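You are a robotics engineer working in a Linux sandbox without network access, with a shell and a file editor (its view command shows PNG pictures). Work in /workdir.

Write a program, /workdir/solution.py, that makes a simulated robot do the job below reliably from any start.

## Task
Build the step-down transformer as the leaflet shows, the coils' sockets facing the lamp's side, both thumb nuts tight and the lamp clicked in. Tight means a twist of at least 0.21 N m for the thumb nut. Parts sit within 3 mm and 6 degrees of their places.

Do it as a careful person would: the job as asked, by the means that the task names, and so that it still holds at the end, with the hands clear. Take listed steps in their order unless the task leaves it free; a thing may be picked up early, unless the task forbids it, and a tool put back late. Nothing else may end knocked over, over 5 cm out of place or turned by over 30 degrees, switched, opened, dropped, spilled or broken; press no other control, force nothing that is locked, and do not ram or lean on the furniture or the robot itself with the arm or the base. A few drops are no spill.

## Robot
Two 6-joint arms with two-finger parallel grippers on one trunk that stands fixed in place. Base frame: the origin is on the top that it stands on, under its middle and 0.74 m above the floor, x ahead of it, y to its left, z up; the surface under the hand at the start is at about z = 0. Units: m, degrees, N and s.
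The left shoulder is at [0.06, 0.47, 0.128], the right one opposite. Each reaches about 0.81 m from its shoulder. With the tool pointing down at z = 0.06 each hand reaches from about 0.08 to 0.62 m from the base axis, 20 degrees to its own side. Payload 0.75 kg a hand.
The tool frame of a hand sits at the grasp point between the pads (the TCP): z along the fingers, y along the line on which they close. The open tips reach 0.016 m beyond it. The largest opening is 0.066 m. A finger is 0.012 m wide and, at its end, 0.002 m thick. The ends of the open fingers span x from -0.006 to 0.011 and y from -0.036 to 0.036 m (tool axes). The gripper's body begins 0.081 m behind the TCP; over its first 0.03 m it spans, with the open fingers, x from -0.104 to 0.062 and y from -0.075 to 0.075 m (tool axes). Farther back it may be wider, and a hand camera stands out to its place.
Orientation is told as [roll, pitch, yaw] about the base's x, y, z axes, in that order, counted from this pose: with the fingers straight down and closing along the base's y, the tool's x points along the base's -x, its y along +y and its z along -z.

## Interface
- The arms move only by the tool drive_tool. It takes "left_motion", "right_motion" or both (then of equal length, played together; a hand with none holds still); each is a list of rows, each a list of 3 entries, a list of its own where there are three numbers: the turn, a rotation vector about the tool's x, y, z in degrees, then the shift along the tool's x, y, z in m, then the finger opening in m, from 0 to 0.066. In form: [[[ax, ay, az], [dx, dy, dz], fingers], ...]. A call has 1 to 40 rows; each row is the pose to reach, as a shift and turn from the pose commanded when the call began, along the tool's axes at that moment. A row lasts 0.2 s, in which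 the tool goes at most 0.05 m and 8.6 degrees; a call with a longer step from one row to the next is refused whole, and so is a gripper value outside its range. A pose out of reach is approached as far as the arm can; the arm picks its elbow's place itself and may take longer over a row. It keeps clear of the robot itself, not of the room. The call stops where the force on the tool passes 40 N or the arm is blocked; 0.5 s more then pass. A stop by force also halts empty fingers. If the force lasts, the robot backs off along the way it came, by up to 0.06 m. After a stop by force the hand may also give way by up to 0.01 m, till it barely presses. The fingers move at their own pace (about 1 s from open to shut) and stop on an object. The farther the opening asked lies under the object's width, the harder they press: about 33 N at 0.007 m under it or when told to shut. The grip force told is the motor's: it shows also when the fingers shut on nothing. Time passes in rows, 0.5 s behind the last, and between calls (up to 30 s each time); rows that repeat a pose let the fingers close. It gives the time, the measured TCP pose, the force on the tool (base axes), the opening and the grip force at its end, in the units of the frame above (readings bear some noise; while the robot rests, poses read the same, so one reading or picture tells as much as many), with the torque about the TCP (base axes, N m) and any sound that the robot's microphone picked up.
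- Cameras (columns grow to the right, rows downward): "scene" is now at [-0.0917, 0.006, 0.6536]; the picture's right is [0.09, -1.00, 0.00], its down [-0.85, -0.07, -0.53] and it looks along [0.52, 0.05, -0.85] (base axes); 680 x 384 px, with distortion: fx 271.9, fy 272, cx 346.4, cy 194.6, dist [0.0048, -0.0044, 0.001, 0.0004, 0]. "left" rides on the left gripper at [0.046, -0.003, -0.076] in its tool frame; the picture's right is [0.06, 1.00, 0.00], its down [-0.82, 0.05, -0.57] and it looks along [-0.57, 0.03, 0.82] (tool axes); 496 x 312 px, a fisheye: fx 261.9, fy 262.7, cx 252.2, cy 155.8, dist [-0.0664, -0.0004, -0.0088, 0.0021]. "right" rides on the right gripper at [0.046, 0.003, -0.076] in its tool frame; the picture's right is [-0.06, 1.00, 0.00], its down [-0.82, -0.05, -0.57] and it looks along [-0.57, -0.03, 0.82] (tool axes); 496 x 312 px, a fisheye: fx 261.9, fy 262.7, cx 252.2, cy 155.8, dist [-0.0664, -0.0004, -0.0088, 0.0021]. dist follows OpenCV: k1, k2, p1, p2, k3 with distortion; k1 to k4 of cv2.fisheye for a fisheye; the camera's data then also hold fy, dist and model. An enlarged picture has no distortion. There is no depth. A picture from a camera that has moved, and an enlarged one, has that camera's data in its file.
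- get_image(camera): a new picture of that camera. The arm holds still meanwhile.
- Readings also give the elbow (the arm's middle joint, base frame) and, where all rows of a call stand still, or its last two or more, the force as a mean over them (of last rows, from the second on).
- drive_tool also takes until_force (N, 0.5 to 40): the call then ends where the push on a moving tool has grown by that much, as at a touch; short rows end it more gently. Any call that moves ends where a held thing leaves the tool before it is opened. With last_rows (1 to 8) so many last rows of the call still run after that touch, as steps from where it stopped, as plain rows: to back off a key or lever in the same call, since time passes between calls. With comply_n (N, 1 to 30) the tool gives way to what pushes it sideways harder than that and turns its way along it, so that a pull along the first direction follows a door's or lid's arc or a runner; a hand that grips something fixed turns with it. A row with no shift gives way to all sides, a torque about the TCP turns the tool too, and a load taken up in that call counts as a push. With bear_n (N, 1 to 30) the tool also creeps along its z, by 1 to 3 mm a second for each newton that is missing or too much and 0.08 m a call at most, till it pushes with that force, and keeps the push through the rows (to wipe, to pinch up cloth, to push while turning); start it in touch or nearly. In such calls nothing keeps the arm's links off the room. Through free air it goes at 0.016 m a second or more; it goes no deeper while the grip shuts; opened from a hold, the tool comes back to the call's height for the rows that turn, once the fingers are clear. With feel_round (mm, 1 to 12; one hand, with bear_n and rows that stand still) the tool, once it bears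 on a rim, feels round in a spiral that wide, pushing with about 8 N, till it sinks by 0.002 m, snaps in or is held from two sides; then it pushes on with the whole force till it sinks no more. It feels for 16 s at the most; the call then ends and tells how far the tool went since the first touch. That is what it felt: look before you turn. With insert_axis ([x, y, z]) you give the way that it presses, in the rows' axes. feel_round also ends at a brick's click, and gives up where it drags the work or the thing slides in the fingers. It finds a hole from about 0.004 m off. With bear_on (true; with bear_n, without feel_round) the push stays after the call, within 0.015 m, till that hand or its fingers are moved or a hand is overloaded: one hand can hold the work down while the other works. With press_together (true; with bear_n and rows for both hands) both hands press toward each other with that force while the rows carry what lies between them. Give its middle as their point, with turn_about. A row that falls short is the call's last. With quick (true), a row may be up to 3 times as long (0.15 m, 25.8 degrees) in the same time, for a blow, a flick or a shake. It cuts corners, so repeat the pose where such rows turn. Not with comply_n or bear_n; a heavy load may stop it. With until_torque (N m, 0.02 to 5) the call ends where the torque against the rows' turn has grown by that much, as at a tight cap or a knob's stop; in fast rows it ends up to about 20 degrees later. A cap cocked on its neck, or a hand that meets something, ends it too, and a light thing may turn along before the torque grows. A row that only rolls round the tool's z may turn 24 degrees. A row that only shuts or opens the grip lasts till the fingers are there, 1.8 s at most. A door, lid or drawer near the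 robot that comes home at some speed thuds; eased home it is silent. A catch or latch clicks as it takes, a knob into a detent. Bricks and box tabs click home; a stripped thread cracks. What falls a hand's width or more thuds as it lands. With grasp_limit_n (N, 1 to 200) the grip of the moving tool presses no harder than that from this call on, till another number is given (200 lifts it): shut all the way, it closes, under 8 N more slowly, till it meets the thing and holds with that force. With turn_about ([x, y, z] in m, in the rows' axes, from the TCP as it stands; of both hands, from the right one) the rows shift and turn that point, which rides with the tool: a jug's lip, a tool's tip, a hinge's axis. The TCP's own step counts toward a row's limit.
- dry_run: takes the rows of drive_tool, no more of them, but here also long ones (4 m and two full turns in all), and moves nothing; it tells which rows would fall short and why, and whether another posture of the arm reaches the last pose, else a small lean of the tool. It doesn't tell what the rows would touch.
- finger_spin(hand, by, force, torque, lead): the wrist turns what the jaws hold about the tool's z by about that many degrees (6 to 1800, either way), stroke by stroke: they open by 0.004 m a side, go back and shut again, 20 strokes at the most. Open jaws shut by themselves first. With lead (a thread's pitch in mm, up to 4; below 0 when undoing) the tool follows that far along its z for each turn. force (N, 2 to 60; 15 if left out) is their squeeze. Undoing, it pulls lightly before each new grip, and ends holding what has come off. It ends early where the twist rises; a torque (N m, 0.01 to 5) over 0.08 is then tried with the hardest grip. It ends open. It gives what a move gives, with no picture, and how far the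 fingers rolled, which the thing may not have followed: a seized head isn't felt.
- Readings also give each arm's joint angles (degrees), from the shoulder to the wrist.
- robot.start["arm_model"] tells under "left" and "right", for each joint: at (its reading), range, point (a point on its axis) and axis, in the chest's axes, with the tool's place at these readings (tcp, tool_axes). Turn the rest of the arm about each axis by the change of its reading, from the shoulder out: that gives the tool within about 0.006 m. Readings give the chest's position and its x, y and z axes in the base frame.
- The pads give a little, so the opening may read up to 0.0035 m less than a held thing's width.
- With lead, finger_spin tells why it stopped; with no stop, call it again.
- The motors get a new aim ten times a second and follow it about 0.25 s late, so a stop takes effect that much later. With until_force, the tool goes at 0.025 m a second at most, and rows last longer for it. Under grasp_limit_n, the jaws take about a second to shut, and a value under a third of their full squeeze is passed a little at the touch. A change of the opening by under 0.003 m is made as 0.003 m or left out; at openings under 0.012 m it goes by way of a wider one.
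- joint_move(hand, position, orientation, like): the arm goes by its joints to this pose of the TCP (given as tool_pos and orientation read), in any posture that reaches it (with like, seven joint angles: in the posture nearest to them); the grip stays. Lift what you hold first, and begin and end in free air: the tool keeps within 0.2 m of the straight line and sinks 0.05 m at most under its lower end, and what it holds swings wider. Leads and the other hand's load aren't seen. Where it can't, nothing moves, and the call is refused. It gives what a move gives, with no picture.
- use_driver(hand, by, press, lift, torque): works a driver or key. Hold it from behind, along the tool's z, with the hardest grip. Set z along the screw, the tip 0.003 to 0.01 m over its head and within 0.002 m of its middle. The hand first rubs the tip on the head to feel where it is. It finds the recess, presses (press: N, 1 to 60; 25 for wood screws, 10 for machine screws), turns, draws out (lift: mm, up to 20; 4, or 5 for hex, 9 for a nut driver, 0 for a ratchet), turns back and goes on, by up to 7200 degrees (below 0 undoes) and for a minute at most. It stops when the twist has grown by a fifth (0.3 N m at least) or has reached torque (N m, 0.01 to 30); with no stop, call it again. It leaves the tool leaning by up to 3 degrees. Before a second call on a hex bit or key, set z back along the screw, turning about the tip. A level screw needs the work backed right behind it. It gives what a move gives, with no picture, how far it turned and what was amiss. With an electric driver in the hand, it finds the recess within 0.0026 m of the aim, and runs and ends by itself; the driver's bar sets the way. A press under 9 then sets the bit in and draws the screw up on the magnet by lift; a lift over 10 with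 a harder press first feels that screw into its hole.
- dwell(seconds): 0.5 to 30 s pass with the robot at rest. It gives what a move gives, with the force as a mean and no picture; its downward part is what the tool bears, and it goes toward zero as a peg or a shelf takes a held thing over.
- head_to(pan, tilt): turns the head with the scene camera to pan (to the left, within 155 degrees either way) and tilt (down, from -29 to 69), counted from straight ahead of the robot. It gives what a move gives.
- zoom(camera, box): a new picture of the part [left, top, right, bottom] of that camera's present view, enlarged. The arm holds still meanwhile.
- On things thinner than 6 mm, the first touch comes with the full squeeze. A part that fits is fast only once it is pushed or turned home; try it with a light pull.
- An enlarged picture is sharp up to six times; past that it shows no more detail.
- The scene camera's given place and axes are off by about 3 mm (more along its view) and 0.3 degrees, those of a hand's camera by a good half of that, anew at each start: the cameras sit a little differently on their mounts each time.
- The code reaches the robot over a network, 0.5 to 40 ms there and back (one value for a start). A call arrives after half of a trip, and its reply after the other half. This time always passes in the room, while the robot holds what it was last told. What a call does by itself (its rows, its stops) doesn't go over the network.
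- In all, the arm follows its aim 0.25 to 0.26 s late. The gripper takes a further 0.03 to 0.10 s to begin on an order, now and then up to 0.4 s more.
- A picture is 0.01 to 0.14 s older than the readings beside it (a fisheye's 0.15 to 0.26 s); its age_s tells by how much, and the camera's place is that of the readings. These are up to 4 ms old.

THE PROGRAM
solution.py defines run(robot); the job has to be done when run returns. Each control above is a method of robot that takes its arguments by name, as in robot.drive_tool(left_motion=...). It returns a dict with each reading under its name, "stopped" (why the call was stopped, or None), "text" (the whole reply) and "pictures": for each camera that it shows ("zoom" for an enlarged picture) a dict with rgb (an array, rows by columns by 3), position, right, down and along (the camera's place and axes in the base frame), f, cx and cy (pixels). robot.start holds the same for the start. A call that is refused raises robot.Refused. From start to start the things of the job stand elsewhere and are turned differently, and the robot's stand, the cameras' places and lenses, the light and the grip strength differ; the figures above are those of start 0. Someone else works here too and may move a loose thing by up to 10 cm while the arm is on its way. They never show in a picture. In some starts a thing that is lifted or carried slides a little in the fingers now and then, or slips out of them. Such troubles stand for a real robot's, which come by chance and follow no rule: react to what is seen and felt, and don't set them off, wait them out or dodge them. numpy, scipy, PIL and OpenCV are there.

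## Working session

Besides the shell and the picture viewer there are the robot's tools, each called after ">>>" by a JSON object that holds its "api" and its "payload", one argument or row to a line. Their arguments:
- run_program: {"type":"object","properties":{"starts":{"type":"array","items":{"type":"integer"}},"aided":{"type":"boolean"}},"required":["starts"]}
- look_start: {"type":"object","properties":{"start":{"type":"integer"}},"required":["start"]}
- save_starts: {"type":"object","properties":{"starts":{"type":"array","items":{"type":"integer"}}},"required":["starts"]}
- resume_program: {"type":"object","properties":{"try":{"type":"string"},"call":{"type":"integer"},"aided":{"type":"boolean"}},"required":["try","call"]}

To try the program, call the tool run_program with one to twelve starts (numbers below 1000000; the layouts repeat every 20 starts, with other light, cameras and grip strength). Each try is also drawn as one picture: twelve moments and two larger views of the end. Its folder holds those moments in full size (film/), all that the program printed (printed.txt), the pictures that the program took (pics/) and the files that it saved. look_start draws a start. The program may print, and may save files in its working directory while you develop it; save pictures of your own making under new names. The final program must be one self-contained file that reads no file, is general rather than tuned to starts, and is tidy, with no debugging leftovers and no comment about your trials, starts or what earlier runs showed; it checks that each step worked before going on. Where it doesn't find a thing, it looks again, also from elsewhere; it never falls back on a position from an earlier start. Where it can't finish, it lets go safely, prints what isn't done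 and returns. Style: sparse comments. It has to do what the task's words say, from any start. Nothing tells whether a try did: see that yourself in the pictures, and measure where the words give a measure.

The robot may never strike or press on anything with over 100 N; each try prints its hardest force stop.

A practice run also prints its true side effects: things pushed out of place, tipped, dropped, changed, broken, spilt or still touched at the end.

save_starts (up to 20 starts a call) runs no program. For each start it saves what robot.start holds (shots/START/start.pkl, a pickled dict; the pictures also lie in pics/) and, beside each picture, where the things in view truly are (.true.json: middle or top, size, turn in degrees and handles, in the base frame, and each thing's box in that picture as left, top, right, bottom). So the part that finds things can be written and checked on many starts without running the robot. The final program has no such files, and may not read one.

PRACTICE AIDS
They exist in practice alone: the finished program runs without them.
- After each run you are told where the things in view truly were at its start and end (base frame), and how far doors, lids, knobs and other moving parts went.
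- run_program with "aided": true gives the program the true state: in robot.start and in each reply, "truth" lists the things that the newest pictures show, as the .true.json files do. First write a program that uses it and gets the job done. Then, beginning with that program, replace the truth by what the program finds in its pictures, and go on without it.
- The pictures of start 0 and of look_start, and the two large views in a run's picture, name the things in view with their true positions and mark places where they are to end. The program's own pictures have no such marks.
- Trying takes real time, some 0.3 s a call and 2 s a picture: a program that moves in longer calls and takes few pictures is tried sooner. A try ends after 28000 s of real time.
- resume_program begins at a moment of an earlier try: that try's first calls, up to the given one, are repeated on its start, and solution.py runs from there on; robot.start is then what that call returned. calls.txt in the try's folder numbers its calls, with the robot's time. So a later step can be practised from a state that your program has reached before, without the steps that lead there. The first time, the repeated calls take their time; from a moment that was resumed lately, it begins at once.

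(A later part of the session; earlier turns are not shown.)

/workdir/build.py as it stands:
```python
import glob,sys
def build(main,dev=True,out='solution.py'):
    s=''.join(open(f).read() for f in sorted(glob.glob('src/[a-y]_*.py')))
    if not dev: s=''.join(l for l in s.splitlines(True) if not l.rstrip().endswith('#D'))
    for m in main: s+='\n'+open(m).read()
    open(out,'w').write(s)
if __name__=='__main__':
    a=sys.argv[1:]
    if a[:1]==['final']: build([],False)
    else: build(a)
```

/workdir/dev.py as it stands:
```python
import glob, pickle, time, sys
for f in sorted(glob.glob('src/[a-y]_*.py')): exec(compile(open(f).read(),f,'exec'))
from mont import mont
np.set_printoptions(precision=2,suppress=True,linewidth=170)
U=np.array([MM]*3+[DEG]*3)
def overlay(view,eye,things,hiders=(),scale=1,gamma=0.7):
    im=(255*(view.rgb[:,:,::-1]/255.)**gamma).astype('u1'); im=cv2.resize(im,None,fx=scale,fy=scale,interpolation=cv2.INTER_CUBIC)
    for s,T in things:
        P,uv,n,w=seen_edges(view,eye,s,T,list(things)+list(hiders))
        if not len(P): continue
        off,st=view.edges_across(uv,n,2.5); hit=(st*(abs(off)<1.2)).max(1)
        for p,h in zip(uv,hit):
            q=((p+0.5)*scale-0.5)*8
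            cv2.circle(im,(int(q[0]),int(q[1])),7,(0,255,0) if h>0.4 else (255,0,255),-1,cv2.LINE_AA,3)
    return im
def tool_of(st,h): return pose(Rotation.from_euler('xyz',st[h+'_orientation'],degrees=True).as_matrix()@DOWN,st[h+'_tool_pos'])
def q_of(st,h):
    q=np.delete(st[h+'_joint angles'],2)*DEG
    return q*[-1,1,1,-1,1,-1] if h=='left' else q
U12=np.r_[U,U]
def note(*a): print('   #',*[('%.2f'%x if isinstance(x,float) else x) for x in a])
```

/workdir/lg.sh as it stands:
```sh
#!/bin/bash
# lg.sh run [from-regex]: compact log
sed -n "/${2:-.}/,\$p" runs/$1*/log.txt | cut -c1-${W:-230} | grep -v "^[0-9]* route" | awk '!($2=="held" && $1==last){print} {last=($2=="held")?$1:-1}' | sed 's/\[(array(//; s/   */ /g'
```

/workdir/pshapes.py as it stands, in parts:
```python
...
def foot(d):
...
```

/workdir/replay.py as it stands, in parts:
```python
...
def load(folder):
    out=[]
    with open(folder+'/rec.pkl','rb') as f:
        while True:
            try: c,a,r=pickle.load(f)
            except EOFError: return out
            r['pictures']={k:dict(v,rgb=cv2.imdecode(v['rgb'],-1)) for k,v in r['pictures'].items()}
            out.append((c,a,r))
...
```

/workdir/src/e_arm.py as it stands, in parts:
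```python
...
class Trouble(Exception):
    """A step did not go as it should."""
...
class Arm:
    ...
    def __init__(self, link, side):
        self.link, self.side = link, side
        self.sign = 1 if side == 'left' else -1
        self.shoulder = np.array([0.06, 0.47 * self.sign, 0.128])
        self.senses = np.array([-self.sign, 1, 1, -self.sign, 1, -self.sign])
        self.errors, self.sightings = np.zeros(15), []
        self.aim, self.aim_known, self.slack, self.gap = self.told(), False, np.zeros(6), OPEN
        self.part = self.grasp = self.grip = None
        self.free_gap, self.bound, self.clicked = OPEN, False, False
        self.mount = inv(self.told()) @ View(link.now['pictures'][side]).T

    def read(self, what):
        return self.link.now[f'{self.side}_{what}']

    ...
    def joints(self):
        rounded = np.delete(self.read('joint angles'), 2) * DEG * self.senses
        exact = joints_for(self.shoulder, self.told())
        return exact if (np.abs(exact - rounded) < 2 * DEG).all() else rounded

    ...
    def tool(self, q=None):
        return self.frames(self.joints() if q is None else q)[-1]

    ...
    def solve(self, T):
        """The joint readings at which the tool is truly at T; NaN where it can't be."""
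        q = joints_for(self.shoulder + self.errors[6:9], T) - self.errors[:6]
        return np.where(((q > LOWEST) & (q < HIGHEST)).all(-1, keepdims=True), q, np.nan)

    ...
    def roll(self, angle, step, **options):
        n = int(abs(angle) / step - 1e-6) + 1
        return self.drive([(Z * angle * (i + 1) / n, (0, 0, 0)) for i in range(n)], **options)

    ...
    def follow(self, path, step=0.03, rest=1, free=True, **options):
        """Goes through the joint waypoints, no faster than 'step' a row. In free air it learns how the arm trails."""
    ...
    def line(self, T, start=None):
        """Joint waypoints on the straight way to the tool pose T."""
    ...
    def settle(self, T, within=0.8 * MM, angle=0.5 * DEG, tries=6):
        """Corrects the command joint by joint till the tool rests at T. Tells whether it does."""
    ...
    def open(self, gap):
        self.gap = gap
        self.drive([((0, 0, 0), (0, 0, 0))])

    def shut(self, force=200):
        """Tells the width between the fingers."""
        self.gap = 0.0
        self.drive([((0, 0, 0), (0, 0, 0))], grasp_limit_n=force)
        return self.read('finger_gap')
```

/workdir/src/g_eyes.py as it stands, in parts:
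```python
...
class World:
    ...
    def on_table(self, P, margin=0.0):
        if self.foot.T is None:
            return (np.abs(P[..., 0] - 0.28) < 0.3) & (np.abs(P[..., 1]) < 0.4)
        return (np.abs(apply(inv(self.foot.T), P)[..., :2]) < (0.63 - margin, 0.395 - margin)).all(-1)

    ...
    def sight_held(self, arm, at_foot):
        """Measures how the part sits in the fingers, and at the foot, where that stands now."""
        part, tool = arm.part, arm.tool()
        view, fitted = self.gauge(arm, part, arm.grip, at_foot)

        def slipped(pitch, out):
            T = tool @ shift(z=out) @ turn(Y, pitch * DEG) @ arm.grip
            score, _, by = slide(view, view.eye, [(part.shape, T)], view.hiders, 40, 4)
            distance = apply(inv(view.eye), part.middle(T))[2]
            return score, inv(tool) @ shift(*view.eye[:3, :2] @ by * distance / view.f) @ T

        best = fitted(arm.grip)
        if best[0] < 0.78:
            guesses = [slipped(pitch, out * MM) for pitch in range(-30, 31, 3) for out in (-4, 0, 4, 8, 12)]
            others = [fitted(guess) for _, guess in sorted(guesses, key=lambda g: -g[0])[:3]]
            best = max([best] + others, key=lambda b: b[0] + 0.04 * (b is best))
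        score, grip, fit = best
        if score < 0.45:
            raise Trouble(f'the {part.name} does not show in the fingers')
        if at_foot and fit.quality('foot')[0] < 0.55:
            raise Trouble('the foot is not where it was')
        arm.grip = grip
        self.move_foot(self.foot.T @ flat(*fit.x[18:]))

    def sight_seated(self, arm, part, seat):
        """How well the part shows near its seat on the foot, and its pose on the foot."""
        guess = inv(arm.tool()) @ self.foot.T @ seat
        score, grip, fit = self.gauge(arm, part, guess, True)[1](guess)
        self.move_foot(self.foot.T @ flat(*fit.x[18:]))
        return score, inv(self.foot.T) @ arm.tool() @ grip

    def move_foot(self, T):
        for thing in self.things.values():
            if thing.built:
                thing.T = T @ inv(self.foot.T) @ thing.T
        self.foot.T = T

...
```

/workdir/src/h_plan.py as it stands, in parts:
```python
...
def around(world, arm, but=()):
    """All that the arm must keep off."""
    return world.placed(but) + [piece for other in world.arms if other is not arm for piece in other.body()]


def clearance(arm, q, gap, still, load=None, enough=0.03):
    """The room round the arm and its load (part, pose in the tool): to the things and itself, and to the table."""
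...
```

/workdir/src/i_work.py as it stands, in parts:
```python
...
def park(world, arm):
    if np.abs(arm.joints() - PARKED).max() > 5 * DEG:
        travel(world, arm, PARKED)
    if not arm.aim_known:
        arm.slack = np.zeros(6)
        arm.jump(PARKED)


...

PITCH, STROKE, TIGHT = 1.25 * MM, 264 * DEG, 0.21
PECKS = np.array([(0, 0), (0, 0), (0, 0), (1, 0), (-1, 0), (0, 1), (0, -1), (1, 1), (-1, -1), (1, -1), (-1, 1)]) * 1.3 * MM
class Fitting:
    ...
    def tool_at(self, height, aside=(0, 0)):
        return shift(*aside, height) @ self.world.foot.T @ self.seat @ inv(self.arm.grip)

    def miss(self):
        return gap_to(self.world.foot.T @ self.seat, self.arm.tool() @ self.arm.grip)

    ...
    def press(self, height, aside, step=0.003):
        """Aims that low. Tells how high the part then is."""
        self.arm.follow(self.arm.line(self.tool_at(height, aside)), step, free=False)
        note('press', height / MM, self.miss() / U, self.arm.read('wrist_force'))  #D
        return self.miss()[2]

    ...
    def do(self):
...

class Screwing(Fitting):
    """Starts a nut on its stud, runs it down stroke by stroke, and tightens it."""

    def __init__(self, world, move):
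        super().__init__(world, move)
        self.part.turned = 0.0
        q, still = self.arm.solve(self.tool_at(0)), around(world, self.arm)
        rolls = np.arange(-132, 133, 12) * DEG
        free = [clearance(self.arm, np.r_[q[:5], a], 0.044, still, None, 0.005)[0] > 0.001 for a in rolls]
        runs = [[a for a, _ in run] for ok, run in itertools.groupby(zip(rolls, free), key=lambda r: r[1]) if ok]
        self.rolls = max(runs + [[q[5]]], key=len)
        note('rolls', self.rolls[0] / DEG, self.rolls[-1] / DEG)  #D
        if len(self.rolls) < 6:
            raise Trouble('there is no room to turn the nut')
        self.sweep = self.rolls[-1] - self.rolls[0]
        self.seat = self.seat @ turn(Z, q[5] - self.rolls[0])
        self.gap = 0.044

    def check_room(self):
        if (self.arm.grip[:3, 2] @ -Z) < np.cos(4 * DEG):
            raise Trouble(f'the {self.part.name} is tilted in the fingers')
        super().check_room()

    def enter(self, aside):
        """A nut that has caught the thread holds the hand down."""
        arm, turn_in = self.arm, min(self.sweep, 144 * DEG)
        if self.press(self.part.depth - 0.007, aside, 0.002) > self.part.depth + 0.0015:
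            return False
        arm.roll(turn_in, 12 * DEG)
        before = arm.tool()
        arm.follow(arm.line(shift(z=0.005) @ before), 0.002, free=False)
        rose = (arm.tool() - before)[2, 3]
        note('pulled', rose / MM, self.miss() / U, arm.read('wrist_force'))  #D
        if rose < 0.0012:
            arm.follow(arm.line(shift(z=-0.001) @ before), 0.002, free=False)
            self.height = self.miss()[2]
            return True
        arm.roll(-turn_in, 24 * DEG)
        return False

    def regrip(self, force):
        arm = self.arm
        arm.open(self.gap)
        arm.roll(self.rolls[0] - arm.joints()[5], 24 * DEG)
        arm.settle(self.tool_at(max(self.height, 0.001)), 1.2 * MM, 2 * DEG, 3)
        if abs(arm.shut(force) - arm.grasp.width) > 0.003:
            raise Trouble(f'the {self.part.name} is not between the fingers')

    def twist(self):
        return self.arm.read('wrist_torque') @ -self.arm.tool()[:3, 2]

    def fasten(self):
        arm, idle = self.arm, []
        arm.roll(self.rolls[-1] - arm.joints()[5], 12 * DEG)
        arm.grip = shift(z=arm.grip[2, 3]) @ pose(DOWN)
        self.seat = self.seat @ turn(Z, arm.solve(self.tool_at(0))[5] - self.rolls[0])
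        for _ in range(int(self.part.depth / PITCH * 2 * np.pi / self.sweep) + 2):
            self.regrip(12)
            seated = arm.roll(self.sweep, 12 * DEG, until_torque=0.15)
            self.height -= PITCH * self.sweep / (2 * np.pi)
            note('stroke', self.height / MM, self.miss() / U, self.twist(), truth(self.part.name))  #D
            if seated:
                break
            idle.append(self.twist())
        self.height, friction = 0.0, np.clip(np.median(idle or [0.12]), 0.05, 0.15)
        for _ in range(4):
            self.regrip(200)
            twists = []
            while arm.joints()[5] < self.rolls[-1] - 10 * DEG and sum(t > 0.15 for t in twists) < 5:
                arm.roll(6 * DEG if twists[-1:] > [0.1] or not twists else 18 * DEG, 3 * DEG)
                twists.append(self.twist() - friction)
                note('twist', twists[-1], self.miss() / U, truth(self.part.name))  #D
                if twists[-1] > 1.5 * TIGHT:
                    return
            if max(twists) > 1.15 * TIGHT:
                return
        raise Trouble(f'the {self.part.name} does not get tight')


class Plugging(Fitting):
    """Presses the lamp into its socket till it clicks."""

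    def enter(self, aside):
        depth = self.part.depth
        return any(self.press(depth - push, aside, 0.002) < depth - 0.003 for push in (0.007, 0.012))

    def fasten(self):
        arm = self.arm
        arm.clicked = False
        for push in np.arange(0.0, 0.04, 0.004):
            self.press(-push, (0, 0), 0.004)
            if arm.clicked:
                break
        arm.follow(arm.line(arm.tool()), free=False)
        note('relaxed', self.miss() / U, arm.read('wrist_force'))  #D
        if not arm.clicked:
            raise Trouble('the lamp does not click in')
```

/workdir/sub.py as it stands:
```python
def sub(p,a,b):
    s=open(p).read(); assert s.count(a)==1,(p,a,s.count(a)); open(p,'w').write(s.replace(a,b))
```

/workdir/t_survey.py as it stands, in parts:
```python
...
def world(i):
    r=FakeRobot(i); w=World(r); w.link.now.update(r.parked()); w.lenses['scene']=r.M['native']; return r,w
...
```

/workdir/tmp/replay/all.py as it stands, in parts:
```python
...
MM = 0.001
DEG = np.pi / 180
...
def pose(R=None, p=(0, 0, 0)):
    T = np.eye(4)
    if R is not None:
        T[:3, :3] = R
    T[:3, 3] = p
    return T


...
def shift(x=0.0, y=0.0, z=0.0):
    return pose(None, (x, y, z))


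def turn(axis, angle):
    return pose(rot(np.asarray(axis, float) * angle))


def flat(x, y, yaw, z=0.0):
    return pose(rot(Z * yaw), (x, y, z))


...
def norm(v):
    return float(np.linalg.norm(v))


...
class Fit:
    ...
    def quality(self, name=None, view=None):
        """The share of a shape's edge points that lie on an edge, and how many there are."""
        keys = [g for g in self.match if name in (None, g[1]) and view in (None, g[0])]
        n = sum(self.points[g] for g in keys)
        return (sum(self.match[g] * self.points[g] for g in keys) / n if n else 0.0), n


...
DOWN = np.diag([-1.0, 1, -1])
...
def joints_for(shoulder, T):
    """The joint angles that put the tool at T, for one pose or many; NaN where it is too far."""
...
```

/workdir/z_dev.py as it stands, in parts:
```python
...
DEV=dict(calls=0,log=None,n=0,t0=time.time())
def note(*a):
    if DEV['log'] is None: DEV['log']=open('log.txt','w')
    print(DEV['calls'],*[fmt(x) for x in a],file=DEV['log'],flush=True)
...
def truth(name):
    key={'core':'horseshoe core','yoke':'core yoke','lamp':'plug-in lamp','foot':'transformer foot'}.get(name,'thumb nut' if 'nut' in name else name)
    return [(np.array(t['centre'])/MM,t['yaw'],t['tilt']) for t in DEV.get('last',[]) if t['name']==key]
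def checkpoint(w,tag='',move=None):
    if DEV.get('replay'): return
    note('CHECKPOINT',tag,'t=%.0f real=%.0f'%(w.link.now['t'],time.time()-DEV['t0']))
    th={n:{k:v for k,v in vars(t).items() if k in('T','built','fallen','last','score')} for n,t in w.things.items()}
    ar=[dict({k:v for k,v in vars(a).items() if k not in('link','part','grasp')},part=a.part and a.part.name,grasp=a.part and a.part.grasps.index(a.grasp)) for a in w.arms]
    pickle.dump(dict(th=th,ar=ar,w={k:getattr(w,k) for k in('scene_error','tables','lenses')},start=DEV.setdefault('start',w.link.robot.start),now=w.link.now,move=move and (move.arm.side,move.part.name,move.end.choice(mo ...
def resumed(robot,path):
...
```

>>> {"api": "resume_program", "payload": {
  "try": "014_start5",
  "call": 250,
  "aided": true
}}

```text
start 5: the program ran to its end; ended at 664 s after 197 calls; force stops 0; side effects: none; picture: runs/021_start5/film.png
truly, at the start (base frame, m): horseshoe core middle [0.333, 0.218, 0.038], turned 27.0 degrees; red coil middle [0.422, -0.038, 0.025], turned -49.0 degrees; blue coil middle [0.116, -0.211, 0.025], turned -48.0 degrees; core yoke middle [0.334, -0.277, 0.01], turned 165.0 degrees; clamp bar middle [0.025, 0.181, 0.005], turned 35.0 degrees; thumb nut middle [0.438, -0.201, 0.009], turned -112.0 degrees; thumb nut middle [0.315, -0.2, 0.009], turned 138.0 degrees; plug-in lamp middle [0.184, -0.037, 0.014], turned -136.0 degrees; transformer foot middle [0.295, 0.0, 0.066], turned -90.0 degrees; green coil middle [0.37, 0.3, 0.025], turned -82.0 degrees; leaflet middle [0.579, 0.013, 0.133], turned -90.0 degrees
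truly, at the end (base frame, m): horseshoe core middle [0.33, -0.02, 0.054], turned -101.0 degrees; red coil middle [0.337, 0.014, 0.061], turned -101.0 degrees; blue coil middle [0.323, -0.054, 0.061], turned -101.0 degrees; core yoke middle [0.328, -0.019, 0.102], turned -102.0 degrees; clamp bar middle [0.33, -0.022, 0.117], turned 79.0 degrees; thumb nut middle [0.438, -0.201, 0.009], turned -112.0 degrees; thumb nut middle [0.346, 0.06, 0.131], turned -175.0 degrees; plug-in lamp middle [0.184, -0.037, 0.014], turned -136.0 degrees; green coil middle [0.37, 0.3, 0.025], turned -82.0 degrees
```

```bash
cd /workdir && W=220 ./lg.sh 021 'CHECKPOINT picked' | head -110
```

```text
285 CHECKPOINT picked first thumb nut t=347 real=34
285 rolls -132.00 132.00
285 suits [5 127 5 138.1 5 149.1 5 157]
289 held first thumb nut [82.2 106 92 171.2 50.2 28.8 90.1 130.9] grip [0 -0.1 0.1 0 0.3 0] arm [-1 0.6 0 0 0 -0.1] foot [-0.1 0.4 -0.1] (([438 -201 9] -112.00 0) ([308 80 160] -164.00 0))
289 suits [5 127.2 5 138.2 5 149.2 5 157.2]
292 held first thumb nut [83.4 106.4 92.2 171.4 48.5 28.8 89.2 135.9] grip [0.3 -1.1 0 0.1 0 0] arm [-0.8 0.6 0 0 0 -0.1] foot [0 0 0] (([438 -201 9] -112.00 0) ([310 81 155] -163.00 0))
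292 suits [5 127.3 5 138.3 5 149.3 5 157.3]
293 settle [0.5 0.4 -0.9 0.1 -0.1 0.1]
294 settle [0.9 -0.5 -0.8 -0.2 -0.1 0.1]
295 settle [0.3 0.1 0.8 -0.1 0 0.1]
296 press 3.00 [-0.7 0.7 6.7 0 0 0] (-0.80 0.50 8.80)
298 pulled 0.11 [-0.1 -1.1 6.4 0.5 -0.4 -143.5] (-1.30 1.50 -18.20)
302 settle [1.6 -0.3 2.7 0.2 0 1.1]
303 settle [0.9 -0.4 -0.7 0.1 0 0.3]
305 stroke 5.34 [-1.2 0 5.7 0.5 -0.1 96.9] 0.13 (([438 -201 9] -112.00 0) ([310 82 137] 30.00 0))
307 settle [-1.2 1.2 -0.3 0 0.2 1.5]
308 settle [0.2 0.6 1.4 -0.1 -0.2 -0.2]
310 stroke 4.42 [-0.6 -0.3 3.5 0.2 0.1 97.4] 0.14 (([438 -201 9] -112.00 0) ([310 82 136] 128.00 0))
312 settle [0.5 -0.1 0.7 0 -0.1 1]
314 stroke 3.50 [-1.4 0 3.7 0 0.1 95.8] 0.12 (([438 -201 9] -112.00 0) ([310 82 135] -135.00 0))
316 settle [1.8 -0.9 -0.5 -0.3 -0.1 1.2]
317 settle [-0.3 -0.5 -0.8 0 0 -0.1]
319 stroke 2.59 [-1.1 -0.2 3.7 0.4 0 97] 0.07 (([438 -201 9] -112.00 0) ([310 82 134] -38.00 0))
321 settle [-2.1 1.1 -1.1 0.1 0.4 0.7]
322 settle [-0.1 -0.2 1.4 -0.1 -0.1 -0.2]
324 stroke 1.67 [-1.4 -0.3 0.7 0.1 0.1 97] 0.13 (([438 -201 9] -112.00 0) ([310 82 133] 59.00 0))
326 settle [0.8 -0.7 -0.1 0 0.1 1.1]
328 stroke 0.75 [-1.4 -0.1 1.4 -0.1 0.2 96.2] 0.13 (([438 -201 9] -112.00 0) ([310 82 132] 156.00 0))
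330 settle [1.3 -0.4 -1 0.1 0.1 0.9]
331 settle [0.1 0 -0.6 0 0.2 0.1]
333 stroke -0.16 [-1.8 0.2 0.4 0.6 -0.2 96.9] 0.15 (([438 -201 9] -112.00 0) ([310 82 131] -108.00 0))
335 settle [-1.1 1.1 0.3 0 0.1 1.2]
336 settle [-0.5 0.4 1.6 -0.1 0.1 -0.1]
338 STOPPED drive_tool stopped in row 22 (left hand): the torque grew by the amount asked; the commanded pose is now the measured one
338 TEXT drive_tool stopped in row 22 (left hand): the torque grew by the amount asked; the commanded pose is now the measured one
338 stroke -1.08 [15.8 1.7 2.1 -2.6 -0.2 111.5] -0.04 (([438 -201 9] -112.00 0) ([308 83 131] -166.00 0))
340 settle [2.7 1.7 -1.1 0.6 0.4 1.2]
341 settle [1 1.5 -6.9 0.7 0.3 0.1]
342 settle [0.8 1.6 -7.1 0.8 0.3 0]
343 settle [0.7 1.6 -6.9 0.9 0.5 0]
344 TROUBLE the first thumb nut is not between the fingers
347 check foot (0.11 862.51) [0.3 0.1 0.4] ()
348 check foot (0.87 344.83) [-0.1 -0.9 0.7] ()
350 confirm second thumb nut 0.83 [0 0 0 0 0 0] (([438 -201 9] -112.00 0) ([346 60 131] -175.00 0))
350 searched first thumb nut 0.00 False (([438 -201 9] -112.00 0) ([346 60 131] -175.00 0))
353 seed first thumb nut [439.9 -117 9] 0.09
354 seed first thumb nut [254.9 319.4 9] 0.13
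359 seed first thumb nut [196.6 -153.4 9] 0.18
360 seed first thumb nut [590.7 566.5 9] 0.18
366 seed first thumb nut [430.5 339.9 9] 0.06
367 seed first thumb nut [197.6 -317.3 9] 0.06
373 seed first thumb nut [454.6 -91.5 9] 0.17
374 seed first thumb nut [136.7 66.9 9] 0.17
379 seed first thumb nut [353.7 103.7 9] 0.19
380 seed first thumb nut [448.5 -66 9] 0.32
381 seed first thumb nut [433.4 40.5 9] 0.32
382 seed first thumb nut [254.6 472.7 9] 0.32
387 seed first thumb nut [-4.7 -91.6 9] 0.02
393 seed first thumb nut [284.7 -360.2 9] 0.28
394 seed first thumb nut [46 290 9] 0.28
400 seed first thumb nut [461.7 147 9] 0.31
401 seed first thumb nut [188.2 177.2 9] 0.31
402 seed first thumb nut [38.3 -239.6 9] 0.31
407 seed first thumb nut [-4.6 306.5 9] 0.15
408 seed first thumb nut [334.7 154 9] 0.15
413 seed first thumb nut [176.5 -16.3 9] 0.32
414 seed first thumb nut [742.6 387.8 9] 0.32
419 seed first thumb nut [128.3 -615.6 9] 0.68
420 TROUBLE no hand can bring the first thumb nut to its place
421 check foot (0.85 718.52) [0.3 -0.2 0] ()
423 confirm first thumb nut 0.00 [0 0 0 0 0 0] (([438 -201 9] -112.00 0) ([346 60 131] -175.00 0))
424 confirm second thumb nut 0.83 [0 0 0 0 0 0] (([438 -201 9] -112.00 0) ([346 60 131] -175.00 0))
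424 searched first thumb nut 0.68 False (([438 -201 9] -112.00 0) ([346 60 131] -175.00 0))
427 seed first thumb nut [393.5 -655.8 9] 0.08
428 seed first thumb nut [-9.3 -350.5 9] 0.12
429 seed first thumb nut [113.1 -288.9 9] 0.12
434 seed first thumb nut [302.1 367.4 9] 0.03
440 seed first thumb nut [452.3 -154.3 9] 0.19
441 seed first thumb nut [179.8 123.8 9] 0.19
446 seed first thumb nut [436.3 -48.5 9] 0.64
447 TROUBLE no hand can bring the first thumb nut to its place
447 Traceback (most recent call last):
 File "solution.py", line 1990, in run
 try: build(w)
 ~~~~~^^^
 File "solution.py", line 1902, in build
 build_in(world, world.things[name], shift(*np.array(place) * MM), way)
 ~~~~~~~~^^^^^^^^^^^^^^^^^^^^^^^^^^^^^^^^^^^^^^^^^^^^^^^^^^^^^^^^^^^^^^
 File "solution.py", line 1877, in build_in
 move, last, cost = plan(world, part, world.foot.T @ seat, allowed)
 ~~~~^^^^^^^^^^^^^^^^^^^^^^^^^^^^^^^^^^^^^^^^^^^
 File "solution.py", line 1489, in plan
 raise Trouble(f'no hand can bring the {part.name} to its place')
<run_path>.Trouble: no hand can bring the first thumb nut to its place

447 CHECKPOINT END t=664 real=299
```

```bash
cd /workdir && ./py - <<'E'
from recview import *
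rec=load('runs/021_start5')
for i in range(336,348):
    c,a,r=rec[i-250]
    if 'left_tool_pos' in r: print(i,c,len(a.get('left_motion',[])),np.array(r['left_tool_pos'])*1000,r['left_orientation'],r['left_finger_gap'],r['left_finger_force'],r['left_wrist_force'],r['left_wrist_torque'],[(t['centre'],t['yaw']) for t in r['truth'] if 'bar' in t['name']])
E
```

```text
336 drive_tool 1 [310.   80.2 140.5] [-0.1, 0.5, 75.0] 0.0439 0.1 [6.6, -9.5, 0.9] [-0.01, 0.05, -0.09] [([0.311, -0.001, 0.117], 90.0)]
337 drive_tool 1 [309.1  81.4 141.1] [0.0, 0.4, 75.1] 0.0291 9.2 [2.0, -4.3, -0.3] [-0.07, -0.07, 0.01] [([0.311, -0.001, 0.117], 90.0)]
338 drive_tool 22 [324.6  82.9 143.2] [1.9, 1.6, -173.5] 0.0162 5.1 [-1.2, 0.8, 0.4] [0.03, 0.08, -0.04] [([0.31, 0.0, 0.117], 91.0)]
339 drive_tool 1 [324.6  83.3 143.2] [1.8, 1.5, -173.4] 0.0439 0.0 [-0.9, 0.9, 0.7] [-0.01, -0.08, -0.02] [([0.31, 0.0, 0.117], 91.0)]
340 drive_tool 11 [306.8  78.9 143.3] [-0.6, 1.1, 73.7] 0.0423 0.1 [-9.6, 3.5, 3.8] [0.22, -0.03, -0.19] [([0.33, -0.022, 0.117], 79.0)]
341 drive_tool 1 [308.5  79.  149.1] [-0.5, 1.2, 74.8] 0.0437 0.2 [-4.6, 6.9, -3.9] [-0.06, -0.08, -0.14] [([0.33, -0.022, 0.117], 79.0)]
342 drive_tool 1 [308.8  78.9 149.3] [-0.5, 1.3, 74.9] 0.0435 0.0 [-0.4, -1.7, 6.6] [0.0, 0.0, 0.03] [([0.33, -0.022, 0.117], 79.0)]
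343 drive_tool 1 [308.8  79.  149.1] [-0.7, 1.4, 74.9] 0.0432 0.0 [0.2, -4.2, 12.1] [-0.05, -0.09, 0.01] [([0.33, -0.022, 0.117], 79.0)]
344 drive_tool 1 [311.3  82.5 142.7] [-0.1, 0.6, 75.2] 0.0 25.8 [0.9, -1.3, 2.5] [0.09, 0.03, 0.03] [([0.33, -0.022, 0.117], 79.0)]
345 drive_tool 18 [252.5 470.7 280.7] [-0.6, 0.8, 0.5] 0.0 25.9 [4.8, -1.0, 3.2] [-0.04, -0.08, 0.08] [([0.33, -0.022, 0.117], 79.0)]
346 joint_move 0 [252.6 471.  282.3] [-0.2, 0.6, 0.3] 0.0 25.7 [-1.7, 0.6, -4.6] [-0.06, -0.05, -0.08] [([0.33, -0.022, 0.117], 79.0)]
```

View /workdir/runs/021_start5/film.png

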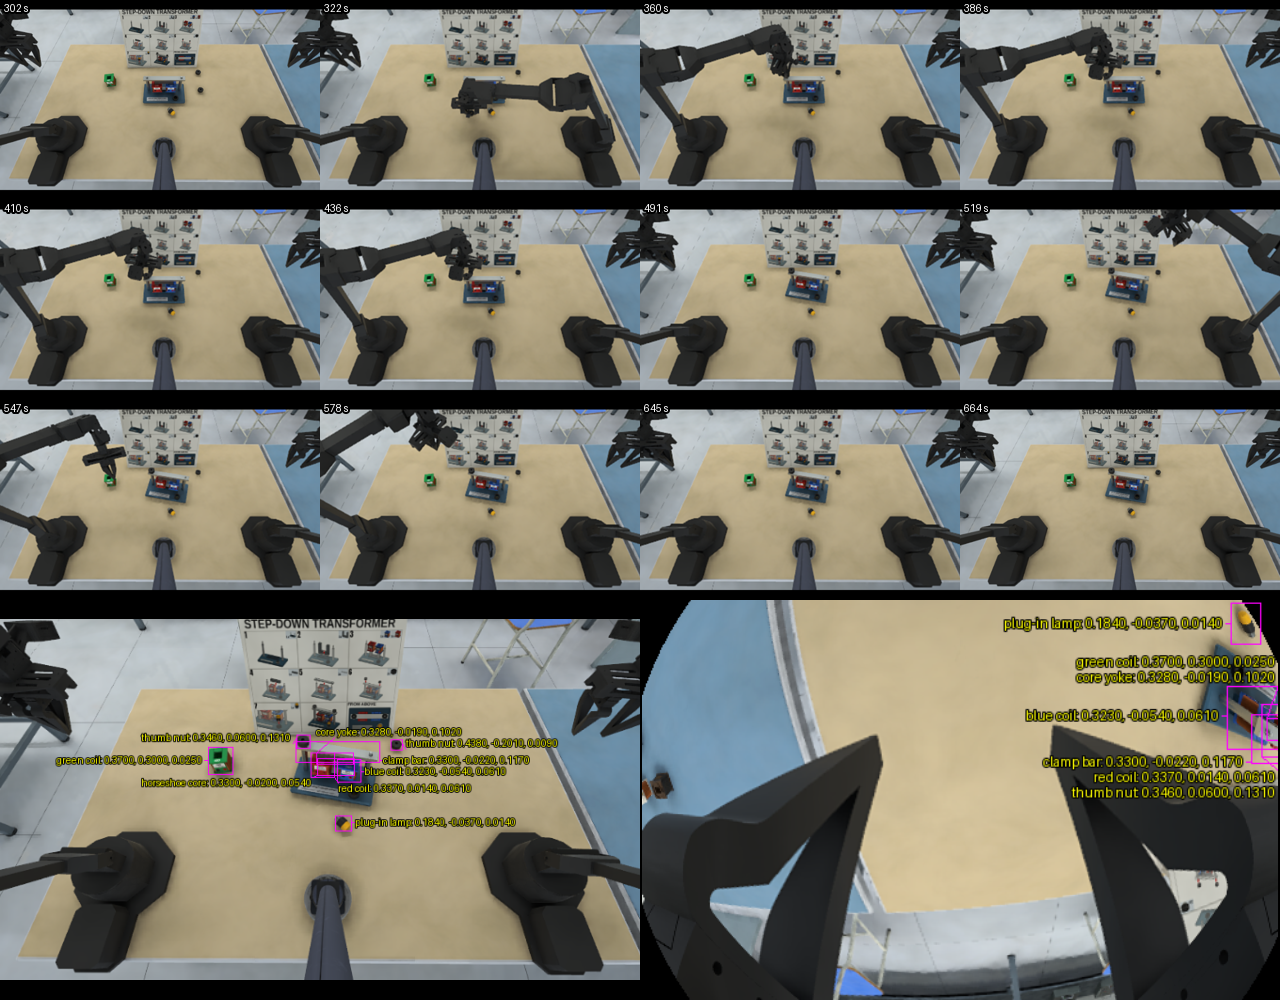

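```bash
cd /workdir && python3 - <<'E'
from sub import sub
s=open('src/i_work.py').read()
i=s.index('class Screwing'); j=s.index('class Plugging')
s=s[:i]+'''class Screwing(Fitting):
    """Starts a nut on its stud, runs it down stroke by stroke, and tightens it."""

    def __init__(self, world, move):
        super().__init__(world, move)
        self.gap = 0.05
        q, still = self.arm.solve(self.tool_at(0)), around(world, self.arm)
        rolls = np.arange(-132, 133, 12) * DEG
        free = [clearance(self.arm, np.r_[q[:5], a], self.gap, still, None, 0.005)[0] > 0.001 for a in rolls]
        runs = [[a for a, _ in run] for ok, run in itertools.groupby(zip(rolls, free), key=lambda r: r[1]) if ok]
        rolls = max(runs + [[q[5]]], key=len)
        note('rolls', rolls[0] / DEG, rolls[-1] / DEG)  #D
        if len(rolls) < 6:
            raise Trouble('there is no room to turn the nut')
        self.first, self.last = rolls[0], rolls[-1]
        self.seat = self.seat @ turn(Z, q[5] - self.first)

    def check_room(self):
        if self.arm.grip[2, 2] > -np.cos(4 * DEG):
            raise Trouble(f'the {self.part.name} is tilted in the fingers')
        super().check_room()

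    def enter(self, aside):
        """A nut that has caught the thread holds the hand down."""
        arm, turn_in = self.arm, min(self.last - self.first, 144 * DEG)
        if self.press(self.part.depth - 0.007, aside, 0.002) > self.part.depth + 0.0015:
            return False
        arm.roll(turn_in, 12 * DEG)
        before = arm.tool()
        arm.follow(arm.line(shift(z=0.004) @ before), 0.002, free=False)
        rose = (arm.tool() - before)[2, 3]
        note('pulled', rose / MM, self.miss() / U, arm.read('wrist_force'))  #D
        if rose < 0.001:
            arm.follow(arm.line(shift(z=-0.001) @ before), 0.002, free=False)
            return True
        arm.roll(-turn_in, 24 * DEG)
        return False

    def centred(self, height, roll):
        """The tool's pose on the stud's axis, for the nut at that height."""
        T = pose(DOWN, (self.world.foot.T @ self.seat)[:3, 3] + (height + self.arm.grasp.T[2, 3]) * Z - self.arm.drift)
        return T @ turn(Z, roll - joints_for(self.arm.shoulder + self.arm.errors[6:9], T)[5] + self.arm.errors[5])

    def astray(self):
        return norm((self.centred(0, 0) - self.arm.tool())[:2, 3])

    def regrip(self, height):
        """Opens, turns back and shuts; from above and with a new look if the hand has left the stud's axis."""
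        arm = self.arm
        for attempt in range(4):
            arm.open(self.gap)
            lift = attempt or self.astray() > 0.004
            if lift:
                arm.follow(arm.line(shift(z=0.028) @ arm.tool()), 0.008)
            arm.roll(self.first - arm.joints()[5], 24 * DEG)
            if lift:
                self.world.sight_seated(arm, self.part, shift(z=height) @ self.seat)
                arm.follow(arm.line(self.centred(height + 0.022, self.first)), 0.008)
                arm.follow(arm.line(self.centred(height, self.first)), 0.006)
            arm.settle(self.centred(height, self.first), 1.2 * MM, 2 * DEG, 3)
            if self.astray() < 0.004 and abs(arm.shut() - arm.grasp.width) < 0.003:
                return
        raise Trouble(f'the {self.part.name} is not between the fingers')

    def fasten(self):
        """Turns in whole strokes while the nut is high, then in short steps, with the twist read after each."""
        arm, height, idle, twists = self.arm, self.miss()[2], [0.11], [0.0]
        while height > -0.004:
            if self.last - arm.joints()[5] < 15 * DEG or self.astray() > 0.003:
                self.regrip(max(height, 0.0005))
            way, options = self.last - arm.joints()[5], {'until_torque': 0.15}
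            if height - PITCH * way / (2 * np.pi) < 0.0012:
                way, options = min(way, (6 if twists[-1] > 0.08 else 24) * DEG), {}
            if arm.roll(way, min(12 * DEG, way / 2.9), **options):
                height, twists = 0.001, [0.1]
                self.regrip(height)
                continue
            height -= PITCH * way / (2 * np.pi)
            twist = arm.read('wrist_torque') @ -arm.tool()[:3, 2]
            idle += [twist] * bool(options)
            twists.append(twist - np.median(idle))
            note('turn', way / DEG, height / MM, twist, twists[-1], self.astray() / MM, self.miss()[2] / MM, truth(self.part.name))  #D
            if twists[-1] > 1.5 * TIGHT or sum(t > 1.15 * TIGHT for t in twists) > 3:
                return
            if sum(t > 0.5 * TIGHT for t in twists) > 30:
                break
        raise Trouble(f'the {self.part.name} does not get tight')


'''+s[j:]
open('src/i_work.py','w').write(s)
sub('src/i_work.py','PITCH, STROKE, TIGHT = 1.25 * MM, 264 * DEG, 0.21','PITCH, TIGHT = 1.25 * MM, 0.21')
sub('src/g_eyes.py','''        arm.grip = grip
        self.move_foot''','''        arm.grip, arm.drift = grip, fit.x[6:9]
        self.move_foot''')
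sub('src/g_eyes.py','''        self.move_foot(self.foot.T @ flat(*fit.x[18:]))
        return score, inv''','''        if fit.quality('foot')[0] < 0.55:
            raise Trouble('the foot is not where it was')
        arm.drift = fit.x[6:9]
        self.move_foot(self.foot.T @ flat(*fit.x[18:]))
        return score, inv''')
sub('src/e_arm.py','self.errors, self.sightings = np.zeros(15), []','self.errors, self.sightings, self.drift = np.zeros(15), [], np.zeros(3)')
sub('src/e_arm.py','''    def shut(self, force=200):''','''    def shut(self):''')
sub('src/e_arm.py',''', grasp_limit_n=force)''',''')''')
sub('src/g_eyes.py','(0.63 - margin, 0.395 - margin)','(0.55 - margin, 0.395 - margin)')
E
cat > e10.py <<'E'
def run(robot):
    w=resumed(robot,'/workdir/runs/021_start5/state_285.pkl'); DEV['strict']=1
    try:
        m=DEV['move']; Screwing(w,m).do(); park(w,m.arm); build(w)
    except Exception: note(traceback.format_exc())
    checkpoint(w,'END')
E
python3 build.py z_dev.py e10.py
```

```text
(no output)
```

>>> {"api": "resume_program", "payload": {
  "try": "021_start5",
  "call": 285,
  "aided": true
}}

```text
start 5: the program ran to its end; ended at 772 s after 259 calls; force stops 2, the hardest at 43 N; side effects: none; picture: runs/022_start5/film.png
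truly, at the start (base frame, m): horseshoe core middle [0.333, 0.218, 0.038], turned 27.0 degrees; red coil middle [0.422, -0.038, 0.025], turned -49.0 degrees; blue coil middle [0.116, -0.211, 0.025], turned -48.0 degrees; core yoke middle [0.334, -0.277, 0.01], turned 165.0 degrees; clamp bar middle [0.025, 0.181, 0.005], turned 35.0 degrees; thumb nut middle [0.438, -0.201, 0.009], turned -112.0 degrees; thumb nut middle [0.315, -0.2, 0.009], turned 138.0 degrees; plug-in lamp middle [0.184, -0.037, 0.014], turned -136.0 degrees; transformer foot middle [0.295, 0.0, 0.066], turned -90.0 degrees; green coil middle [0.37, 0.3, 0.025], turned -82.0 degrees; leaflet middle [0.579, 0.013, 0.133], turned -90.0 degrees
truly, at the end (base frame, m): horseshoe core middle [0.31, 0.0, 0.054], turned -90.0 degrees; red coil middle [0.31, 0.035, 0.061], turned -90.0 degrees; blue coil middle [0.31, -0.035, 0.061], turned -90.0 degrees; core yoke middle [0.308, 0.001, 0.102], turned -90.0 degrees; clamp bar middle [0.311, -0.001, 0.117], turned 90.0 degrees; thumb nut middle [0.31, -0.082, 0.131], turned 3.0 degrees; thumb nut middle [0.31, 0.082, 0.131], turned -171.0 degrees; plug-in lamp middle [0.258, -0.06, 0.038], turned 179.0 degrees; transformer foot middle [0.295, 0.0, 0.066], turned -90.0 degrees; leaflet middle [0.579, 0.013, 0.133], turned -90.0 degrees; green coil middle [0.37, 0.3, 0.025], turned -82.0 degrees
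```

```bash
cd /workdir; W=170 ./lg.sh 022 | grep -v "settle\|suits\|confirm\|check foot" | sed 's/(\[438 -201 9\] -112.00 0)//' | awk '$2=="turn" && $3=="24.00" && $6<0.06 {next} {print}' | head -100
```

```text
285 rolls -132.00 132.00
289 held first thumb nut [83.1 106 92.2 169.9 48.1 28.8 87.8 130.9] grip [0 -0.1 0.1 0 0.3 0] arm [-1.1 0.4 -0.2 0 0.1 -0.1] foot [-0.1 0.3 0] ( (
292 held first thumb nut [86.4 106.4 92.2 171.4 49.3 28.8 88.9 135.9] grip [0.1 -1.2 -0.2 0.2 0.1 0] arm [-1.1 0.6 0 0.1 0.1 -0.1] foot [0 0.1 -0.1] (([438 -201 9] -112.0
295 press 3.00 [-1 0.5 7 -0.1 -0.1 0] (4.40 -6.70 8.90)
297 pulled 0.00 [0.3 -0.8 6.4 0.6 -0.6 -143.7] (-2.50 5.20 -13.60)
299 turn 120.79 5.94 0.11 0.00 2.40 6.06 ( ([310 82 138] -67.00 0))
305 turn 264.02 5.02 0.14 0.03 1.38 5.49 ( ([310 82 137] 30.00 0))
311 turn 263.92 4.11 0.15 0.02 0.94 2.77 ( ([310 82 136] 129.00 0))
316 turn 264.00 3.19 0.14 0.00 1.87 3.68 ( ([310 82 135] -134.00 0))
320 turn 263.38 2.27 0.14 0.00 2.20 3.08 ( ([310 82 134] -36.00 0))
324 turn 263.76 1.36 0.14 0.00 1.35 2.58 ( ([310 82 133] 64.00 0))
364 turn 24.00 -0.72 0.37 0.23 1.65 0.38 ( ([310 82 131] -167.00 0))
365 turn 6.00 -0.75 0.49 0.35 1.46 0.38 ( ([310 82 131] -171.00 0))
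369 held first thumb nut [70.4 130.5 89 148 78.4 91.5 77 171.8] grip [0 -0.7 0.7 0.4 0.1 0] arm [-0.9 0.7 1.1 0 -0.3 0] foot [0.1 -0.2 0] ( ([310 
369 RESULT first thumb nut 0.74 [0.1 -0.7 0.4 0.1 -0.4 0] ( ([310 82 131] -171.00 0)) (([295 0 66] -90.00 0))
370 CHECKPOINT second thumb nut t=486 real=161
373 PLAN second thumb nut True 0.00 right g0 at[ 0. 0. 21.] y[ 0. -1. 0.] z[ 0. 0. -1.] | c0.0 gap51 p[ 438.4 -203.9 -0. ] q[ 36 30 88 -2 63 -35] | c0.0 gap51 p[
376 part second thumb nut 0.81 [0.4 1.1 -1 -0.1 0 -4] ( ([310 82 131] -171.00 0))
379 closed 28.40 33.00 [0.4 -0.8 -1.1 -0.1 0 -0.1]
381 held second thumb nut [88.6 221.8 0 0 0 0 0 0] grip [-0.1 0.2 -0.4 -0.1 0 0] arm [0 0 0 0 0 0] foot [0 0 0] (([439 -201 30] -112.00 0) ([310 82 131] -171.00 0))
381 CHECKPOINT picked second thumb nut t=497 real=170
381 rolls -132.00 132.00
385 held second thumb nut [88.8 104.5 88.4 248.2 82.6 36.9 91.3 124.2] grip [0.4 0 -0.7 -0.2 0.7 0] arm [-0.3 -0.1 0.7 0 -0.2 0] foot [0.1 0.3 0.1] (([310 -81 164] 11.00 
388 held second thumb nut [84.2 101.4 83.4 246.4 84.5 41.9 86.1 135.9] grip [0 -0.1 1.3 0.2 -0.7 0] arm [0.9 -0.4 0.4 0.1 0 0.2] foot [0.1 0.1 0.2] (([311 -83 154] 11.00 
392 press 3.00 [-0.3 0.1 7.1 0.3 -0.4 -0.1] (1.30 2.50 11.00)
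394 pulled -0.01 [-1.9 0.6 6.5 0.1 0 -143.8] (-1.00 -1.80 -17.40)
396 turn 120.51 6.03 0.09 -0.01 0.40 6.45 (([310 -82 138] 110.00 0) ([310 82 131] -171.00 0))
401 turn 263.86 5.11 0.12 0.01 0.65 7.55 (([310 -82 137] -153.00 0) ([310 82 131] -171.00 0))
406 turn 263.99 4.19 0.10 -0.00 0.42 6.04 (([310 -82 136] -56.00 0) ([310 82 131] -171.00 0))
411 turn 264.11 3.28 0.10 -0.00 0.44 3.75 (([310 -82 135] 41.00 0) ([310 82 131] -171.00 0))
415 turn 263.35 2.36 0.13 0.02 1.03 2.57 (([310 -82 134] 139.00 0) ([310 82 131] -171.00 0))
419 turn 264.04 1.45 0.08 -0.02 0.64 1.37 (([310 -82 133] -126.00 0) ([310 82 131] -171.00 0))
435 turn 24.00 0.53 0.16 0.06 0.73 2.15 (([310 -82 132] -29.00 0) ([310 82 131] -171.00 0))
445 turn 24.00 0.11 0.16 0.06 0.60 0.35 (([310 -82 132] -147.00 0) ([310 82 131] -171.00 0))
458 turn 24.00 -0.64 0.44 0.34 0.23 3.13 (([310 -82 131] 3.00 0) ([310 82 131] -171.00 0))
462 held second thumb nut [74.8 129.6 90.9 416.9 82.3 75.8 76.4 170.7] grip [-1.1 0.4 0.4 -0.7 0.2 0] arm [0.1 -0.4 0.5 0 -0.3 0.3] foot [0.1 -0.1 0.1] (([310 -82 131] 3.
462 RESULT second thumb nut 0.78 [-0.1 -1 0.1 -0.2 -0.4 0.3] (([310 -82 131] 3.00 0) ([310 82 131] -171.00 0)) (([295 0 66] -90.00 0))
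464 CHECKPOINT lamp t=633 real=304
467 PLAN lamp True 2.74 right g27 at[ 7.8 0. 29.8] y[0. 1. 0.] z[-0.7 0. -0.7] | c1.3 gap49 p[200.5 -24.3 13.5] q[ 88 17 124 -87 30 116] | c1.5 gap49 p[258.6 -62.4
471 part lamp 0.83 [0.7 0.7 -0.6 -0.2 0.2 -0.1] (([184 -37 14] -136.00 90))
474 closed 25.50 33.00 [0.8 0.7 0.7 0 0.1 -0.3]
476 held lamp [89.1 99 0 0 0 0 0 0] grip [-0.1 0.3 0 -0.4 0.3 -0.3] arm [0 0 0 0 0 0] foot [0 0 0] (([185 -36 34] 147.00 90))
476 CHECKPOINT picked lamp t=646 real=314
480 held lamp [94.3 46.4 84.9 317.8 56.1 5.9 83.2 257.7] grip [0.5 0 -0.5 0.1 0.4 0.1] arm [0.6 -0.5 0.7 0 0.1 0.1] foot [0.2 0.1 0.1] (([258 -61 71] -180.00 1))
483 held lamp [95.8 43.9 78.6 320.9 68.6 5.4 84.3 310.8] grip [-0.8 -0.5 0 0 0.3 -0.1] arm [0.4 -0.4 0.7 0 0.1 0] foot [0 0.1 -0.1] (([257 -60 61] -180.00 1))
487 press 4.00 [0.3 -0.3 3.2 -0.2 0.1 0.3] (1.50 1.60 2.90)
488 press -0.00 [0.8 0.1 2.5 0 -0.2 0.2] (-0.90 -4.20 6.90)
489 press -4.00 [0.8 0.1 2.3 0.1 -0.7 0.2] (-4.00 -3.70 12.50)
490 TEXT drive_tool heard: snap
490 press -8.00 [0.7 0 1.3 0.2 -0.8 0] (-5.10 -10.30 14.30)
491 press -12.00 [0.8 0 1.3 0.3 -1.2 -0.1] (-7.10 -8.80 20.40)
492 press -16.00 [1 0.1 1.3 0.4 -1.6 0.1] (-8.40 -12.20 25.70)
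493 press -20.00 [1 0.1 1.3 0.4 -1.7 0] (-11.60 -17.70 29.90)
494 press -24.00 [1.2 0.2 1.2 0.6 -2.2 0] (-11.30 -14.40 34.80)
495 STOPPED drive_tool stopped in row 9 (right hand): the force on the tool passed its limit at 43 N (the readings are from after the stop); the commanded pose is now the
495 TEXT drive_tool stops so far: 1, the hardest at 43 N / stopped in row 9 (right hand): the force on the tool passed its limit at 43 N (the readings are from after the 
495 TROUBLE the right arm was stopped: stopped in row 9 (right hand): the force on the tool passed its limit at 43 N (the readings are from after the stop); the commanded
496 TEXT drive_tool stops so far: 1, the hardest at 43 N
497 TEXT drive_tool stops so far: 1, the hardest at 43 N
498 TEXT drive_tool stops so far: 1, the hardest at 43 N
499 TEXT drive_tool stops so far: 1, the hardest at 43 N
500 TEXT joint_move stops so far: 1, the hardest at 43 N
503 PLAN lamp True 0.94 right g23 at[-2.8 0. 32.6] y[ 0. -1. 0.] z[ 0.3 0. -1. ] | c0.4 gap49 p[259.7 -61.9 17.7] q[ 70 19 102 -18 48 -132] | c0.5 gap49 p[25
504 TEXT drive_tool stops so far: 1, the hardest at 43 N
505 TEXT drive_tool stops so far: 1, the hardest at 43 N
506 TEXT drive_tool stops so far: 1, the hardest at 43 N
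507 TEXT drive_tool stops so far: 1, the hardest at 43 N
508 part lamp 0.67 [1 0.1 -0.5 0.2 -0.2 0.8] (([258 -60 38] -179.00 0))
509 TEXT drive_tool stops so far: 1, the hardest at 43 N
510 TEXT drive_tool stops so far: 1, the hardest at 43 N
511 TEXT drive_tool stops so far: 1, the hardest at 43 N
511 closed 25.30 33.40 [-0.7 -0.1 -0.3 0.3 0 0.1]
512 TEXT drive_tool heard: pop / stops so far: 1, the hardest at 43 N
513 held lamp [71.4 96.6 0 0 0 0 0 0] grip [0.3 0.3 0 0 1.4 0] arm [0 0 0 0 0 0] foot [0 0 0] (([258 -60 58] -179.00 0))
513 CHECKPOINT picked lamp t=715 real=381
514 TEXT drive_tool stops so far: 1, the hardest at 43 N
516 held lamp [90.7 36.8 88.4 290.2 0 3 84.5 482.6] grip [0.1 0 -0.1 0.1 0.1 0] arm [-0.1 0 0.8 0.2 0 0] foot [0.1 0 0] (([258 -59 73] -179.00 1))
517 TEXT drive_tool stops so far: 1, the hardest at 43 N
519 held lamp [92.4 35.2 89.6 313.7 0 3 78.7 446.2] grip [-0.1 0.1 0.7 0 -0.2 0] arm [-0.1 -0.4 0.5 0.1 0.1 -0.1] foot [0.3 -0.1 0] (([258 -61 61] -179.00 1))
520 TEXT drive_tool stops so far: 1, the hardest at 43 N
521 TEXT drive_tool stops so far: 1, the hardest at 43 N
521 press 4.00 [-0.6 -0.5 4 -0.1 -0.1 0.1] (-0.90 0.30 2.70)
522 TEXT drive_tool stops so far: 1, the hardest at 43 N
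522 press -0.00 [-0.5 0.2 1.7 0.1 -0.2 0.3] (-0.50 -1.00 4.60)
523 TEXT drive_tool stops so far: 1, the hardest at 43 N
523 press -4.00 [-0.4 0.5 1.5 0.4 -0.3 0.2] (-1.20 0.50 12.30)
524 TEXT drive_tool heard: snap / stops so far: 1, the hardest at 43 N
524 press -8.00 [0 0.4 0.5 0.5 -0.3 -0.1] (-3.90 -7.10 15.80)
525 TEXT drive_tool stops so far: 1, the hardest at 43 N
525 press -12.00 [0.2 0.5 0.5 0.8 -0.6 -0.1] (-5.10 -10.20 21.10)
526 TEXT drive_tool stops so far: 1, the hardest at 43 N
526 press -16.00 [0.4 0.7 0 1 -0.8 0] (-7.60 -10.10 25.50)
527 TEXT drive_tool stops so far: 1, the hardest at 43 N
527 press -20.00 [1 1.1 -0.7 1.5 -0.9 0.2] (-8.70 -16.40 27.40)
528 TEXT drive_tool stops so far: 1, the hardest at 43 N
528 press -24.00 [2.3 1.9 -3.3 1.6 -1.2 0.2] (-6.60 -16.50 27.90)
529 TEXT drive_tool stops so far: 1, the hardest at 43 N
529 press -28.00 [3.4 2.6 -5.5 1.7 -1.2 0] (-8.00 -18.40 29.00)
530 STOPPED drive_tool stopped in row 8 (right hand): the force on the tool passed its limit at 43 N (the readings are from after the stop); the commanded pose is now the
530 TEXT drive_tool stops so far: 2, the hardest at 43 N / stopped in row 8 (right hand): the force on the tool passed its limit at 43 N (the readings are from after the 
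```

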